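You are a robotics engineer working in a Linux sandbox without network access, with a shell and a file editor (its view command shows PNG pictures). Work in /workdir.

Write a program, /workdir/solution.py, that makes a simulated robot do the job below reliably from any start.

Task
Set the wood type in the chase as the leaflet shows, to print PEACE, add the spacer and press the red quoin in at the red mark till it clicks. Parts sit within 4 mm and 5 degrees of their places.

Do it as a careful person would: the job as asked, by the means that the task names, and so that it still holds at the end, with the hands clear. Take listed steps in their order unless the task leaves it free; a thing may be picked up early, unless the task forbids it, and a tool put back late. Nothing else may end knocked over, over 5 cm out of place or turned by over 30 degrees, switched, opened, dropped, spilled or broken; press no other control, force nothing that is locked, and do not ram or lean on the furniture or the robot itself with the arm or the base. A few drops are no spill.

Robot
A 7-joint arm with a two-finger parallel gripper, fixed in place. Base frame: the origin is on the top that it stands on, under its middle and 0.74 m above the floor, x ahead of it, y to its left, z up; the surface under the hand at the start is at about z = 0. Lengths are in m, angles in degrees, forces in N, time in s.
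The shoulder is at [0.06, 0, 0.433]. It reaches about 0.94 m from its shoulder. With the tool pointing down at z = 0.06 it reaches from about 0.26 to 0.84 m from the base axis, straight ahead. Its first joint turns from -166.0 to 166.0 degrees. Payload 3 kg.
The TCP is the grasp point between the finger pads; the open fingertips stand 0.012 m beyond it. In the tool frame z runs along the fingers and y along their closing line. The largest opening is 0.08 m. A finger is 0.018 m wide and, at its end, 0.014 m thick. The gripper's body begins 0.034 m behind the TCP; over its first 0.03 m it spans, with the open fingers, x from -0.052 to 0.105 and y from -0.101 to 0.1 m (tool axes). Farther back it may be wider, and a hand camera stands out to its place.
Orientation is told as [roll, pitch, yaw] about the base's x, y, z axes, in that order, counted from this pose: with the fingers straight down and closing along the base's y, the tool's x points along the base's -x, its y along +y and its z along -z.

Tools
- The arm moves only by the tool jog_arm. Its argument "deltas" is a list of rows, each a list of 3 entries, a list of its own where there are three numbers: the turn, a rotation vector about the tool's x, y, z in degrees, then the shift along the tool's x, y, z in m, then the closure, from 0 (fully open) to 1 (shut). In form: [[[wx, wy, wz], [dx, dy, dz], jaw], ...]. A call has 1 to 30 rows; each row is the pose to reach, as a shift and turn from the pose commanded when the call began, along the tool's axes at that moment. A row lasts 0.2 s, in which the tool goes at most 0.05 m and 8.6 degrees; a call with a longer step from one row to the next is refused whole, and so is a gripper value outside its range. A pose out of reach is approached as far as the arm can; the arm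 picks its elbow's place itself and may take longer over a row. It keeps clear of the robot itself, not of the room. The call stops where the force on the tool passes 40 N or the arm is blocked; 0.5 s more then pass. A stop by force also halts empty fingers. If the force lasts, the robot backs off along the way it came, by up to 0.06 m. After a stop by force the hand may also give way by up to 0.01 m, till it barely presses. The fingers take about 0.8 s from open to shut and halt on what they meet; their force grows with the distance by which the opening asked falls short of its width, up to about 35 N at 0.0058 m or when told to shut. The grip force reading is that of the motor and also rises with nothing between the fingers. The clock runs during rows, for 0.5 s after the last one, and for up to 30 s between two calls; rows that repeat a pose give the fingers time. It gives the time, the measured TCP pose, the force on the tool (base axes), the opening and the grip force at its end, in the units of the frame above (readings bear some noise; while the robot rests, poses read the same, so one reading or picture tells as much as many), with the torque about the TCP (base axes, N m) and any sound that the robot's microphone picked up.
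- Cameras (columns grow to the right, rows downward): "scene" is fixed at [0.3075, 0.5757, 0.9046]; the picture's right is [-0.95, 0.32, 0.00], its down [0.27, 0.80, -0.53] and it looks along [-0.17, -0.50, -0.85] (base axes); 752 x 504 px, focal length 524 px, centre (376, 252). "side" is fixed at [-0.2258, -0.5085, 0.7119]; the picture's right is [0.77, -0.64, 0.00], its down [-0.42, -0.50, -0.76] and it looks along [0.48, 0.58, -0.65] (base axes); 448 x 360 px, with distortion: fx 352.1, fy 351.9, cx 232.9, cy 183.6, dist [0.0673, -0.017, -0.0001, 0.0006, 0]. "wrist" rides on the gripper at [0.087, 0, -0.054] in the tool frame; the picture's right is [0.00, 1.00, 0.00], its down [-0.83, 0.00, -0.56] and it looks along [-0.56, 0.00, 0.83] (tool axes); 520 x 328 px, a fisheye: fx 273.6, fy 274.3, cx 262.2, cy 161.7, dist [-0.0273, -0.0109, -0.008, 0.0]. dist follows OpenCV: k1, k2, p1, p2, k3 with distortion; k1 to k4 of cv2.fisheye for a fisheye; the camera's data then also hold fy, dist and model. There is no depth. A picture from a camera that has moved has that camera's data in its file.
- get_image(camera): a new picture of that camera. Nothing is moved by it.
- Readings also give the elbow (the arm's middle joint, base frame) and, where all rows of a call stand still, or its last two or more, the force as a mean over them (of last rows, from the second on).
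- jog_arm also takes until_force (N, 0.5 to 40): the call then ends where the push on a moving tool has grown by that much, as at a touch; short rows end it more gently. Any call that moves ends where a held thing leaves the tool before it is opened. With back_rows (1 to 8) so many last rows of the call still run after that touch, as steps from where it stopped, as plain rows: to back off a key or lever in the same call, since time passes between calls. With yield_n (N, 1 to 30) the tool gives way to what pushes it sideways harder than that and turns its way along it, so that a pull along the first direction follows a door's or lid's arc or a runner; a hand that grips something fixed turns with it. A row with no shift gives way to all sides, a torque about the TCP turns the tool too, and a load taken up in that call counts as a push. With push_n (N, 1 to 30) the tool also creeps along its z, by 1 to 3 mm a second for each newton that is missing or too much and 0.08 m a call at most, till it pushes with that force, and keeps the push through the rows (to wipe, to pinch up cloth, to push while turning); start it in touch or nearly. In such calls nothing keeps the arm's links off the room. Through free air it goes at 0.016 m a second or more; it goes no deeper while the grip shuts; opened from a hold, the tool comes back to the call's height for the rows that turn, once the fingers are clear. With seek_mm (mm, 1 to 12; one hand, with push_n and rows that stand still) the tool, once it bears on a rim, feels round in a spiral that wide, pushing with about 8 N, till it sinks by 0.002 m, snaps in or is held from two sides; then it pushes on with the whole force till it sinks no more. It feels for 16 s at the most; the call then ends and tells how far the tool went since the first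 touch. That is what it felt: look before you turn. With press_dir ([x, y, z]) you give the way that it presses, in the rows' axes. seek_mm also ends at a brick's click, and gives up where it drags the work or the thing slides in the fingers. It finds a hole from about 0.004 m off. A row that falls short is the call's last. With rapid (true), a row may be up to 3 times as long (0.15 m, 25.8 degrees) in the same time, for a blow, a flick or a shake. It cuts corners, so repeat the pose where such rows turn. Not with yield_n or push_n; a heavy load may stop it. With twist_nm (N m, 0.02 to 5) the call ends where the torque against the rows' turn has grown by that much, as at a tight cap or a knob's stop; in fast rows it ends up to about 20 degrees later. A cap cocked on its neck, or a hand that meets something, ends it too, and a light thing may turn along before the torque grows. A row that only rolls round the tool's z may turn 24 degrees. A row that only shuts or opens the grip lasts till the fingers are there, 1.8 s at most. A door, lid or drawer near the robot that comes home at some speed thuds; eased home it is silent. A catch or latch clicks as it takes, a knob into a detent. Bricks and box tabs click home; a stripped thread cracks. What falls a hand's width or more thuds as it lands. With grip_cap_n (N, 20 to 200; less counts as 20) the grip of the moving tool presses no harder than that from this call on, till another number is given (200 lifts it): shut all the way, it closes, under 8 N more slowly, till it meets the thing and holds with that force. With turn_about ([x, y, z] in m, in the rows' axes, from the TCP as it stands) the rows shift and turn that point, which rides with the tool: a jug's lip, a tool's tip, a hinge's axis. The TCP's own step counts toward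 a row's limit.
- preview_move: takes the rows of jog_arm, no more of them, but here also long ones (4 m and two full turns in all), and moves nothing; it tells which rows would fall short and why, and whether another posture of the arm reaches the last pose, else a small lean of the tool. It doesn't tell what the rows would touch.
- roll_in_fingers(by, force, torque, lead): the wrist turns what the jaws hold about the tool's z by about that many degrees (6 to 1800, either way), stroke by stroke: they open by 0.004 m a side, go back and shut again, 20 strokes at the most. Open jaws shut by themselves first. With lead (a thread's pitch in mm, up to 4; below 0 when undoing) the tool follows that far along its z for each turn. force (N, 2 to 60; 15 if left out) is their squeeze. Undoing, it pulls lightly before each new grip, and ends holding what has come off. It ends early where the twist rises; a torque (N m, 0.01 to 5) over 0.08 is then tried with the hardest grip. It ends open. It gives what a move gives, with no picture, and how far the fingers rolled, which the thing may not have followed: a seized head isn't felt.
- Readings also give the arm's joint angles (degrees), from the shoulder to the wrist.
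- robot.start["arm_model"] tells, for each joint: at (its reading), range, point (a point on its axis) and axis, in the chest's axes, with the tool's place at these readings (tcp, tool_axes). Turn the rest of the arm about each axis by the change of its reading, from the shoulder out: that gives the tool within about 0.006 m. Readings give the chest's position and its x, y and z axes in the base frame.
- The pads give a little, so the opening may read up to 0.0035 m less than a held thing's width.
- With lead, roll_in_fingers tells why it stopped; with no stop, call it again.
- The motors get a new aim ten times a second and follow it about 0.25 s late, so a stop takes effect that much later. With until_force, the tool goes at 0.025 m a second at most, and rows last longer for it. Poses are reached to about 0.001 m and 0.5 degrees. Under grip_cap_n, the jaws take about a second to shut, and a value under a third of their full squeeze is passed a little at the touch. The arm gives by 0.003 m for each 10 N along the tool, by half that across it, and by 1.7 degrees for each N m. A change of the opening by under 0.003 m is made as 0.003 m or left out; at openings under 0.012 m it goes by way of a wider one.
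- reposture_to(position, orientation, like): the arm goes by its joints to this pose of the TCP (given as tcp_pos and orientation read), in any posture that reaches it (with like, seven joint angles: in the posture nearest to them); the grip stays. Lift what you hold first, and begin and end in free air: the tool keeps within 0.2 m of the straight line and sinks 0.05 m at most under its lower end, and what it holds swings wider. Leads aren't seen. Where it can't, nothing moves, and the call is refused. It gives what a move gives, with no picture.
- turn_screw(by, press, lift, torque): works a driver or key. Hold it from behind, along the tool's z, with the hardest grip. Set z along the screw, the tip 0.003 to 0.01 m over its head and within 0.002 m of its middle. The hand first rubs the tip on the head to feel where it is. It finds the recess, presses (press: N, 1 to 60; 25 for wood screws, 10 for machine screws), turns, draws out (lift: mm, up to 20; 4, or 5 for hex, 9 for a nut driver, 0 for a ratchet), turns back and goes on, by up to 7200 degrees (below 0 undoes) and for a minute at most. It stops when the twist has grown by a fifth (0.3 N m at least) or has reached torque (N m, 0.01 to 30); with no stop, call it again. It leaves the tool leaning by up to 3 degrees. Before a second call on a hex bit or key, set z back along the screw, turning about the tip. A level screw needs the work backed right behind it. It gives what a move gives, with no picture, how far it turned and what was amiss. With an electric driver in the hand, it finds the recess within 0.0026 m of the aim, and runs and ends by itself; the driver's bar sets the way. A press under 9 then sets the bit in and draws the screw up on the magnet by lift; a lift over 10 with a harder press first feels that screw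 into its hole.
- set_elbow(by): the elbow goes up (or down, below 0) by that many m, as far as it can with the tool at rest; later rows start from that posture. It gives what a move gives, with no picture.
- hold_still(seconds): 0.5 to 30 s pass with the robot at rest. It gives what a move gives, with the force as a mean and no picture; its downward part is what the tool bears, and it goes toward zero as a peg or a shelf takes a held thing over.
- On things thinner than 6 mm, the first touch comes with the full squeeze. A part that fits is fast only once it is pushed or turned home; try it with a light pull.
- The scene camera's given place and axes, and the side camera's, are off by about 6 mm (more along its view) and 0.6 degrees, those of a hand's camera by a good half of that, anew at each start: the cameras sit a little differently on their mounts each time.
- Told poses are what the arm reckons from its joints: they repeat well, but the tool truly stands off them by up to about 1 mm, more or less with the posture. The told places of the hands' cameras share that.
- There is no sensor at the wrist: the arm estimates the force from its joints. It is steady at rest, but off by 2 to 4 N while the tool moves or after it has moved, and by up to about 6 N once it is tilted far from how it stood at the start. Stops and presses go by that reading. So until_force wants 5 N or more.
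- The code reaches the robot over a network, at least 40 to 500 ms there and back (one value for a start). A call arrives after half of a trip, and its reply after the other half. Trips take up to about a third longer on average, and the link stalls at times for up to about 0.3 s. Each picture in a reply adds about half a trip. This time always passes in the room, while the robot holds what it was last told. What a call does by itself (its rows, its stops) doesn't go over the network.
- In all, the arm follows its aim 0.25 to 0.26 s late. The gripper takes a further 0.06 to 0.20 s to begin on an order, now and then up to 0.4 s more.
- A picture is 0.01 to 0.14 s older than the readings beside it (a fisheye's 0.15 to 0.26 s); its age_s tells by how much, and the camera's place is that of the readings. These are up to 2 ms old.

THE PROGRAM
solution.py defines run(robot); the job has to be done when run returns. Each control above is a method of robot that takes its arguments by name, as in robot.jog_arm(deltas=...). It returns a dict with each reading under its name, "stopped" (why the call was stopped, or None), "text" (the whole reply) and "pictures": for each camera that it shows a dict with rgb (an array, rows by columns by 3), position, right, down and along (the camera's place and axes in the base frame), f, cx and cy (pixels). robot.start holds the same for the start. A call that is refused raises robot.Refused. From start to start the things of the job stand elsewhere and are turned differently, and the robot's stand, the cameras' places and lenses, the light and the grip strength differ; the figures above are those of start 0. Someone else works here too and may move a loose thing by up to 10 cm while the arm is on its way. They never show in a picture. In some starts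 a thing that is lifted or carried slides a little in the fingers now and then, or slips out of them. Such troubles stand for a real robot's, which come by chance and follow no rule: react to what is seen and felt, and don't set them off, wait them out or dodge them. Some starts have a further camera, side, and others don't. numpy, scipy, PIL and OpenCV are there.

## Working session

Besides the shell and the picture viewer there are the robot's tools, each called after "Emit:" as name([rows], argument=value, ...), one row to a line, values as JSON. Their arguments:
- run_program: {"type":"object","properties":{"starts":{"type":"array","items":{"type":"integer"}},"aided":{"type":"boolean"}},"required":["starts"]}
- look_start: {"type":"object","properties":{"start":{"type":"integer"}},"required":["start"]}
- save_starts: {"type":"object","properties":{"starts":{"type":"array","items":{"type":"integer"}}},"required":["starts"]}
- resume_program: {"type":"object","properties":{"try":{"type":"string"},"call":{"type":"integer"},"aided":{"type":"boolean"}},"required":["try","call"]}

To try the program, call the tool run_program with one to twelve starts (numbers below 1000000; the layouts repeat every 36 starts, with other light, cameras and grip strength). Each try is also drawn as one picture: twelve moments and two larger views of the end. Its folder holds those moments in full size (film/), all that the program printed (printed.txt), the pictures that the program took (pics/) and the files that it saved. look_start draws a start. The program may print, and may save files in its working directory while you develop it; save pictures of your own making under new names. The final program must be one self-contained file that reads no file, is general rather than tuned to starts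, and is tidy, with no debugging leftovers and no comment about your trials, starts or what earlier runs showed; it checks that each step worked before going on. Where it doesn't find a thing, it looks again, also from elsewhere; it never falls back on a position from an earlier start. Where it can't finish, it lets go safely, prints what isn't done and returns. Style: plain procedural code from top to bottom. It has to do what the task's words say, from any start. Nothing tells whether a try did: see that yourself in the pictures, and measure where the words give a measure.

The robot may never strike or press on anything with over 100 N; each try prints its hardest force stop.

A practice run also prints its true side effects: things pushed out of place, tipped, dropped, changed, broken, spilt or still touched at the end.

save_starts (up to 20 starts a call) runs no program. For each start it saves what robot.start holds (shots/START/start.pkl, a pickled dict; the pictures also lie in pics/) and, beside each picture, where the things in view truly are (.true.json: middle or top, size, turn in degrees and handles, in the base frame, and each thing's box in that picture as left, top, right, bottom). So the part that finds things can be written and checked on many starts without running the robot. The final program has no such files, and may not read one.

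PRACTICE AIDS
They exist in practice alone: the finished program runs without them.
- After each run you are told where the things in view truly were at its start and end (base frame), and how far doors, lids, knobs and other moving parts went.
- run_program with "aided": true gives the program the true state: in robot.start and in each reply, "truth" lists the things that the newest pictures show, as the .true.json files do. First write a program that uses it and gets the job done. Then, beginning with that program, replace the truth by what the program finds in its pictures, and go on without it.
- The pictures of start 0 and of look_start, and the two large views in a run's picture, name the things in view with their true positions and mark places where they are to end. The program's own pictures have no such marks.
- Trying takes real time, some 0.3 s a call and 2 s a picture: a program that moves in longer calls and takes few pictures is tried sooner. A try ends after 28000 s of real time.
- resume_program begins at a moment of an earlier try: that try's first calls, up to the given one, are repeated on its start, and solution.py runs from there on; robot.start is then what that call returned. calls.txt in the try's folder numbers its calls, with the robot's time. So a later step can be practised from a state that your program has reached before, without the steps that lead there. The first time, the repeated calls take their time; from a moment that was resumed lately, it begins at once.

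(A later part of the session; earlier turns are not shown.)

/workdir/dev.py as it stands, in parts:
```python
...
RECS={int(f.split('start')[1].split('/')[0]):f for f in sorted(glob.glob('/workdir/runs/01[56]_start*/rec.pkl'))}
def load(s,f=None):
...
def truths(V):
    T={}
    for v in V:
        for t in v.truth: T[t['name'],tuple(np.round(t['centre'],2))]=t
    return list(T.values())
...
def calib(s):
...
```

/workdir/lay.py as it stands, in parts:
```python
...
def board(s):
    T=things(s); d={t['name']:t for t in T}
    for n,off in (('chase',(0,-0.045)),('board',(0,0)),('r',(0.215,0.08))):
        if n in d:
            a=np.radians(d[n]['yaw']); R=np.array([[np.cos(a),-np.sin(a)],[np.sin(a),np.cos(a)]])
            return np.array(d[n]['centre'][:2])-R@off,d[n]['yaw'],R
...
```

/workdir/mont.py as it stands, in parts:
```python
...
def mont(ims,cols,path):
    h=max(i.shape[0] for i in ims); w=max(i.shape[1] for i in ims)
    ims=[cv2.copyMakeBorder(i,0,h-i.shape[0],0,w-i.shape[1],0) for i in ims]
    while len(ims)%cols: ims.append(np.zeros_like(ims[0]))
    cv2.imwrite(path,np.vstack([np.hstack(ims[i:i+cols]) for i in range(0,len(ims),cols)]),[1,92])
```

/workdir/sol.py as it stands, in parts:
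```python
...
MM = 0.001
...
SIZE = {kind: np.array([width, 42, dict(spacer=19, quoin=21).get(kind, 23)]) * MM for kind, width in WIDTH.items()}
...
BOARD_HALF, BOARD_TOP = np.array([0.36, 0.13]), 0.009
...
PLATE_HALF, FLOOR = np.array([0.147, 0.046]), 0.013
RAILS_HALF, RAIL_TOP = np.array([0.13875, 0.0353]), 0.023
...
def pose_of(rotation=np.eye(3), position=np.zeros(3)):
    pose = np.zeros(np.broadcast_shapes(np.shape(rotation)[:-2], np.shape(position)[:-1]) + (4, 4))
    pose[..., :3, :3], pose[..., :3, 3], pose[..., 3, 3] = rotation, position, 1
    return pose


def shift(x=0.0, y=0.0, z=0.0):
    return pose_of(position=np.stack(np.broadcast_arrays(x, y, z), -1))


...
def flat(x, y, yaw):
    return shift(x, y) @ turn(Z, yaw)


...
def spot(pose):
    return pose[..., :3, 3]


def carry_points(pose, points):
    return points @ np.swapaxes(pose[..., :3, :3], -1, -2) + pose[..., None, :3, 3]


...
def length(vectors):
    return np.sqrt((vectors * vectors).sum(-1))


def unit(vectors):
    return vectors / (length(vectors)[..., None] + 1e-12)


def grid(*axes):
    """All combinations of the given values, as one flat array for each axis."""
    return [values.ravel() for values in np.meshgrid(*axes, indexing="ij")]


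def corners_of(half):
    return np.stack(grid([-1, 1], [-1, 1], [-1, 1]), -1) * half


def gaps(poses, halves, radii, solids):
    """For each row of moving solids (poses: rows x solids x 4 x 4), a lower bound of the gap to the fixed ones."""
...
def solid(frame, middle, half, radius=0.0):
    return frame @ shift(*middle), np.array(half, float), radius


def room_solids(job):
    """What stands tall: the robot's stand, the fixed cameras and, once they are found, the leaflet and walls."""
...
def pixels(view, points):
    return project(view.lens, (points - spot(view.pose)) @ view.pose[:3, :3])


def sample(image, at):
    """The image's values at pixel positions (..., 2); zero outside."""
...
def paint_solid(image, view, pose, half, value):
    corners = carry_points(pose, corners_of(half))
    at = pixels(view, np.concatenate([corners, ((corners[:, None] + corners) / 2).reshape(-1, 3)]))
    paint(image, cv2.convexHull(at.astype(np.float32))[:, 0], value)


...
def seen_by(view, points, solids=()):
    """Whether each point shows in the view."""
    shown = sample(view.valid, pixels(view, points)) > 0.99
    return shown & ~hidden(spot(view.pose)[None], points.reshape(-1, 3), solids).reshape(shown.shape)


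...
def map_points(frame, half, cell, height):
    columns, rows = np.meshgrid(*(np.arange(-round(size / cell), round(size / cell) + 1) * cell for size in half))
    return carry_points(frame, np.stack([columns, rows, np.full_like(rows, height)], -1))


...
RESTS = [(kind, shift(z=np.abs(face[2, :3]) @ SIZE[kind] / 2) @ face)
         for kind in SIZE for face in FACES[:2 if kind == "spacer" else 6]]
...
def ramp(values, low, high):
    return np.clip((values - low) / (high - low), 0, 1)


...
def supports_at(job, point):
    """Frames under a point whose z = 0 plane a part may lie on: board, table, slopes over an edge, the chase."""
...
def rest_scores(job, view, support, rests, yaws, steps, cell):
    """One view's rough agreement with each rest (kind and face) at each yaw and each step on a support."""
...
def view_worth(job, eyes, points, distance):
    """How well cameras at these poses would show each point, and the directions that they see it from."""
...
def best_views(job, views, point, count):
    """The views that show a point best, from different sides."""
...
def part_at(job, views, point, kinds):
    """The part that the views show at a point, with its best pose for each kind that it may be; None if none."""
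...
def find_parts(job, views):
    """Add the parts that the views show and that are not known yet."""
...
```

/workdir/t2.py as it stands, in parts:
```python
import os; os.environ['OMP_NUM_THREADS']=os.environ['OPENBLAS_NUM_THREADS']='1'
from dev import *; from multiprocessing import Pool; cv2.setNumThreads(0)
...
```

View /workdir/v/a.jpg

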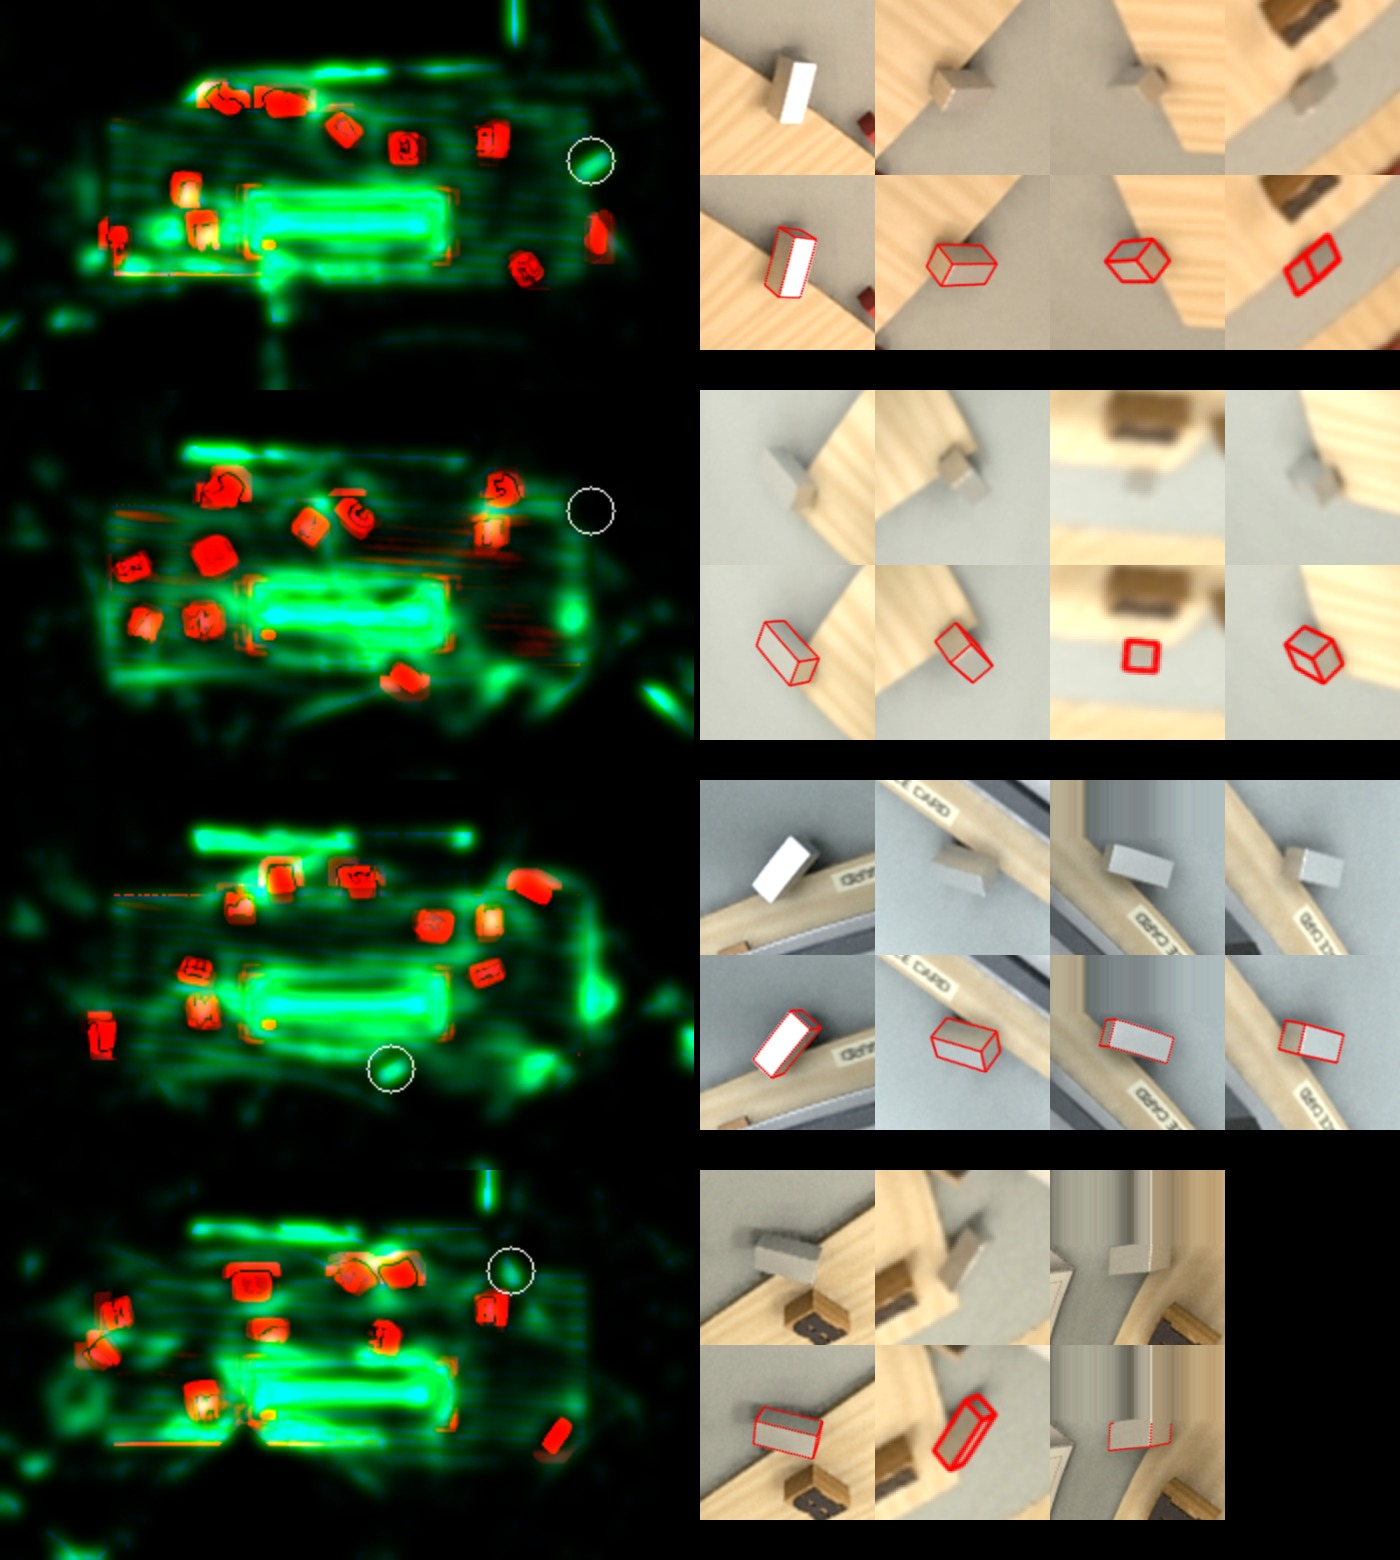

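```bash
cd /workdir && cat > t3.py <<'EOF'
import os; os.environ['OMP_NUM_THREADS']=os.environ['OPENBLAS_NUM_THREADS']='1'
from dev import *; from multiprocessing import Pool; cv2.setNumThreads(0)
def edge_map(job,views,points):
    total,weights=0,.03
    for view in views:
        free=view.valid.copy()
        for pose,half,_ in [(p.pose,SIZE[p.kind]/2+3*MM,0) for p in job.parts]+[solid(job.chase,(0,0,.012),(*(PLATE_HALF+.01),.012))]:
            if seen_by(view,carry_points(pose,corners_of(half))).any(): paint_solid(free,view,pose,half,0)
        for side in (-1,1):
            for y in np.arange(-.12,.13,.04): 
                pose=job.board@shift(side*BOARD_HALF[0],y,BOARD_TOP/2)
                if seen_by(view,spot(pose)[None])[0]: paint_solid(free,view,pose,np.array([.003,.02,.006]),0)
        at=pixels(view,points)
        shown=cv2.erode(np.float32((sample(free,at)>.99)&seen_by(view,points,room_solids(job))),np.ones((3,3)))
        slope=length(cv2.Sobel(sample(cv2.GaussianBlur(view.colour,(0,0),.8),at),-1,1,0)/8)
        e=ramp(slope,.012,.05)
        weight=(view_worth(job,view.pose[None],points.reshape(-1,3),.28)[0].reshape(shown.shape)+.01)*shown
        total,weights=total+e*weight,weights+weight
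    return total/weights
def one(s):
    job,V,W=calib(s)
    f=f'cache/parts{s}.pkl'
    if not os.path.exists(f):
        find_parts(job,W); pickle.dump([p for p in job.parts if p.kind!='spacer'],open(f,'wb'))
    job.parts=pickle.load(open(f,'rb'))
    t=[t for t in truths(W) if t['name']=='spacer'][0]; c=np.array(t['centre'])
    points = map_points(job.board, BOARD_HALF + 0.12, 3 * MM, 0.014)
    b=edge_map(job,W,points)
    sm=cv2.GaussianBlur(b,(0,0),4)
    im=np.dstack([b*255,sm*255*2,b*255]).clip(0,255).astype(np.uint8)
    i=np.unravel_index(length(points-c).argmin(),b.shape); cv2.circle(im,(int(i[1]),int(i[0])),12,(0,255,255))
    for k in range(40):
        p=points.reshape(-1,3)[sm.argmax()]; m=sm.max()
        if length((p-c)[:2])<.02: break
        sm[length(points-p)<.03]=0
    return f'{s} rank {k} {m:.2f} off {length((p-c)[:2])*1000:.0f}',cv2.resize(im[::-1],None,fx=1.4,fy=1.4)
with Pool(2) as p: R=p.map(one,sorted(RECS),1)
print('\n'.join(r[0] for r in R)); mont([r[1] for r in R],3,'v/a.jpg')
EOF
python3 t3.py
```

```text
0 rank 4 0.77 off 11
1 rank 4 0.66 off 16
2 rank 1 0.65 off 19
3 rank 4 0.70 off 9
5 rank 39 0.32 off 167
6 rank 3 0.75 off 19
8 rank 8 0.59 off 20
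10 rank 13 0.70 off 14
13 rank 8 0.72 off 14
17 rank 34 0.37 off 19
21 rank 3 0.77 off 14
25 rank 3 0.83 off 17
27 rank 15 0.59 off 16
28 rank 7 0.69 off 15
32 rank 4 0.73 off 15
```

View /workdir/v/a.jpg

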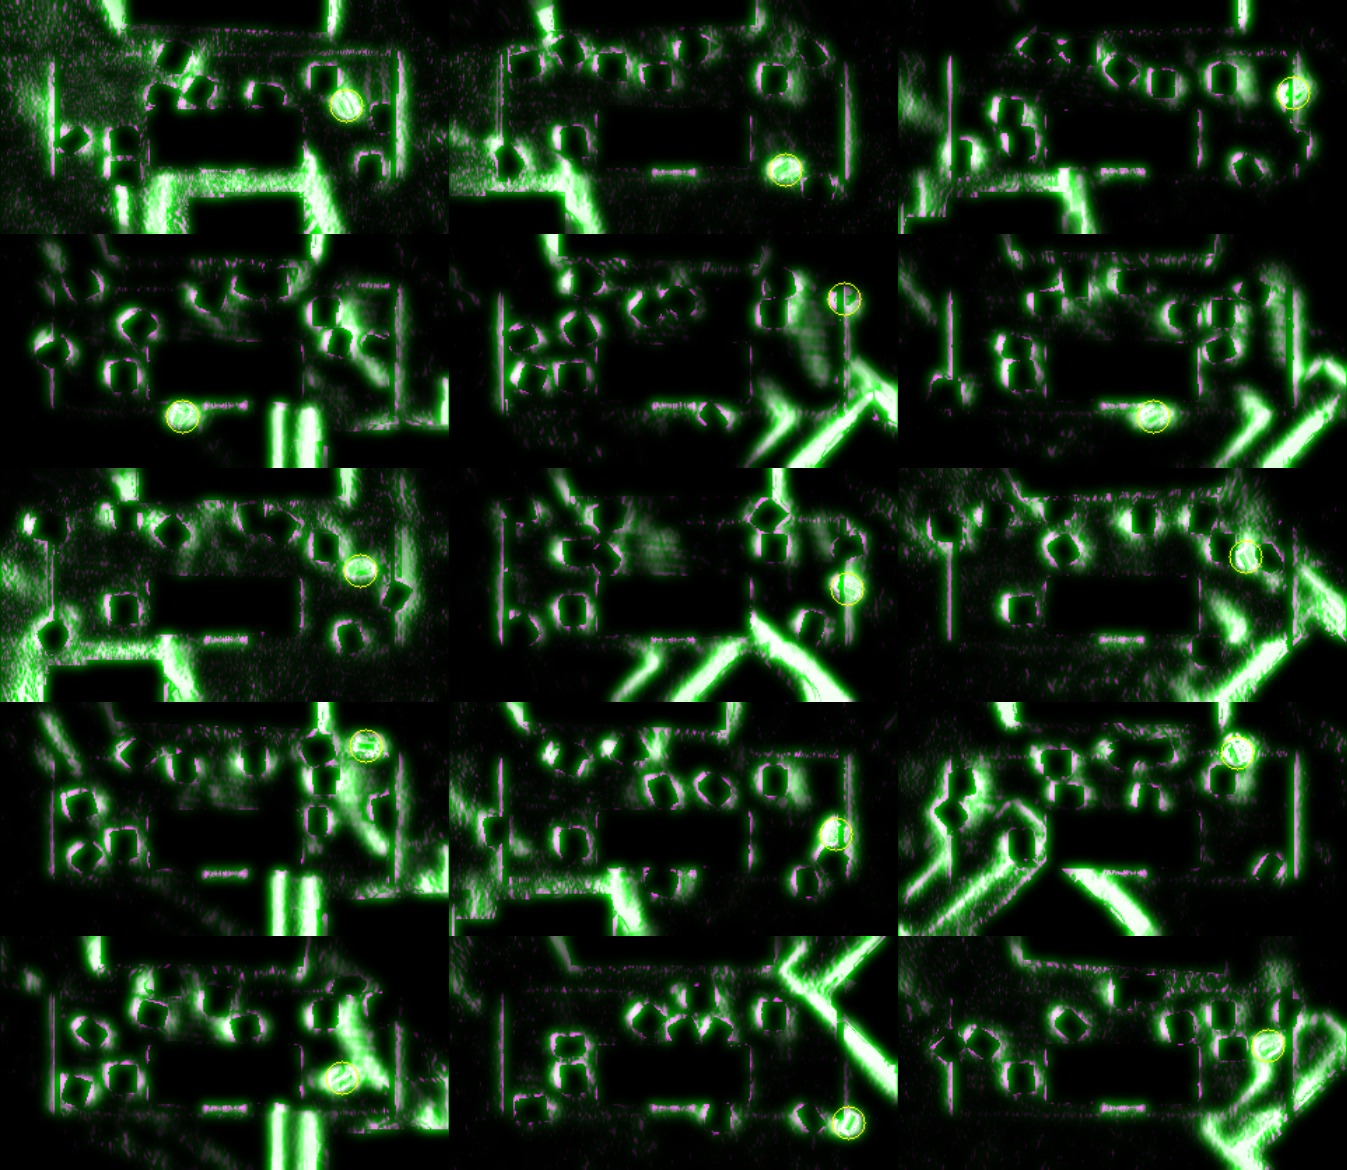

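```bash
cd /workdir && cat > t3.py <<'EOF'
import os; os.environ['OMP_NUM_THREADS']=os.environ['OPENBLAS_NUM_THREADS']='1'
from dev import *; from multiprocessing import Pool; cv2.setNumThreads(0)
def one(s):
    job,V,W=calib(s)
    job.parts=pickle.load(open(f'cache/parts{s}.pkl','rb'))
    t=[t for t in truths(W) if t['name']=='spacer'][0]; c=np.array(t['centre'])
    t0=time.time()
    points = map_points(job.board, BOARD_HALF + 0.08, 0.036, 0.018).reshape(-1,3)
    solids=room_solids(job)+[(p.pose,SIZE[p.kind]/2,0) for p in job.parts]+[solid(job.chase,(0,0,0),(*RAILS_HALF,.03))]
    points=points[gaps(pose_of(position=points)[:,None],np.zeros(3),np.zeros(1),solids)>0]
    rests=[r for r in RESTS if r[0]=='spacer'][:1]; yaws=np.arange(0,180,12); steps=9; cell=2*MM
    y,x=grid(*[np.arange(-steps,steps+1)*cell]*2); R=[]
    for point in points:
        vs=best_views(job,W,point,3)
        if not vs: continue
        w=unit(np.array([1/length(spot(v.pose)-point) for v in vs]))**2
        best=(-1,)
        for sup in supports_at(job,point):
            sc=sum(a*rest_scores(job,v,sup,rests,yaws,steps,cell)[0] for a,v in zip(w,vs))
            r,cc=np.divmod(sc.argmax(),len(x))
            if sc.max()>best[0]: best=(sc.max(),spot(sup@flat(x[cc],y[cc],yaws[r])@rests[0][1]))
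        if len(best)>1: R.append(best)
    R.sort(key=lambda r:-r[0]); t1=time.time()-t0
    P=np.array([r[1] for r in R]); ok=gaps(pose_of(position=P)[:,None],np.zeros(3),np.zeros(1),solids)>.006
    R=[r for r,o in zip(R,ok) if o]
    k=[i for i,r in enumerate(R) if length((r[1]-c)[:2])<.015]
    out=[]
    for r in R[:12]:
        p=part_at(job,W,r[1],['spacer'])
        if p: out.append((p.guesses[0].score,('*' if length(spot(p.pose)-c)<.005 else '')+f"{p.guesses[0].score*1000:.0f}/{p.guesses[0].quality:.2f}"))
    return f'{s} n{len(points)} {t1:.0f}s {time.time()-t0:.0f}s rank {k[:2]} {[round(r[0]*1000) for r in R[:5]]} '+' '.join(o[1] for o in sorted(out)[::-1])
with Pool(2) as p: R=p.map(one,sorted(RECS),1)
print('\n'.join(R))
EOF
python3 t3.py
```

```text
0 n277 11s 14s rank [0, 1] [77, 32, 21, 20, 19] *82/0.48 *82/0.48
1 n278 12s 14s rank [0, 1] [76, 22, 21, 21, 18] *67/0.40 *66/0.40 24/0.16 23/0.15
2 n279 11s 14s rank [0, 18] [53, 35, 29, 29, 25] *54/0.33 29/0.19 29/0.19 28/0.18 27/0.18 27/0.18
3 n274 11s 15s rank [0, 1] [60, 57, 24, 24, 22] *61/0.44 *60/0.43 22/0.16
5 n284 12s 15s rank [5, 32] [28, 26, 23, 20, 19] *28/0.19 26/0.18
6 n293 12s 15s rank [0] [50, 27, 26, 26, 25] *73/0.50
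8 n277 11s 14s rank [0] [66, 27, 19, 17, 14] *71/0.42
10 n283 11s 14s rank [0, 1] [85, 38, 23, 23, 23] *86/0.54 *86/0.53 24/0.17 21/0.15 18/0.16
13 n279 10s 14s rank [0, 4] [63, 23, 23, 22, 21] *63/0.38 *63/0.38 26/0.18
17 n279 10s 13s rank [0, 1] [66, 56, 25, 24, 22] *56/0.33 *56/0.33 21/0.21
21 n277 10s 14s rank [0, 9] [72, 35, 28, 22, 22] *74/0.47 *74/0.47 25/0.16 24/0.16
25 n275 10s 13s rank [0] [65, 30, 29, 26, 24] *82/0.47 *67/0.54
27 n278 12s 17s rank [0, 1] [67, 59, 28, 26, 26] *67/0.42 *67/0.42
28 n285 12s 15s rank [0, 1] [80, 52, 29, 25, 24] *90/0.59 *90/0.59 *90/0.59
32 n276 11s 14s rank [0, 1] [75, 59, 27, 24, 22] *76/0.45 *76/0.45 *76/0.45 23/0.17 23/0.17
```

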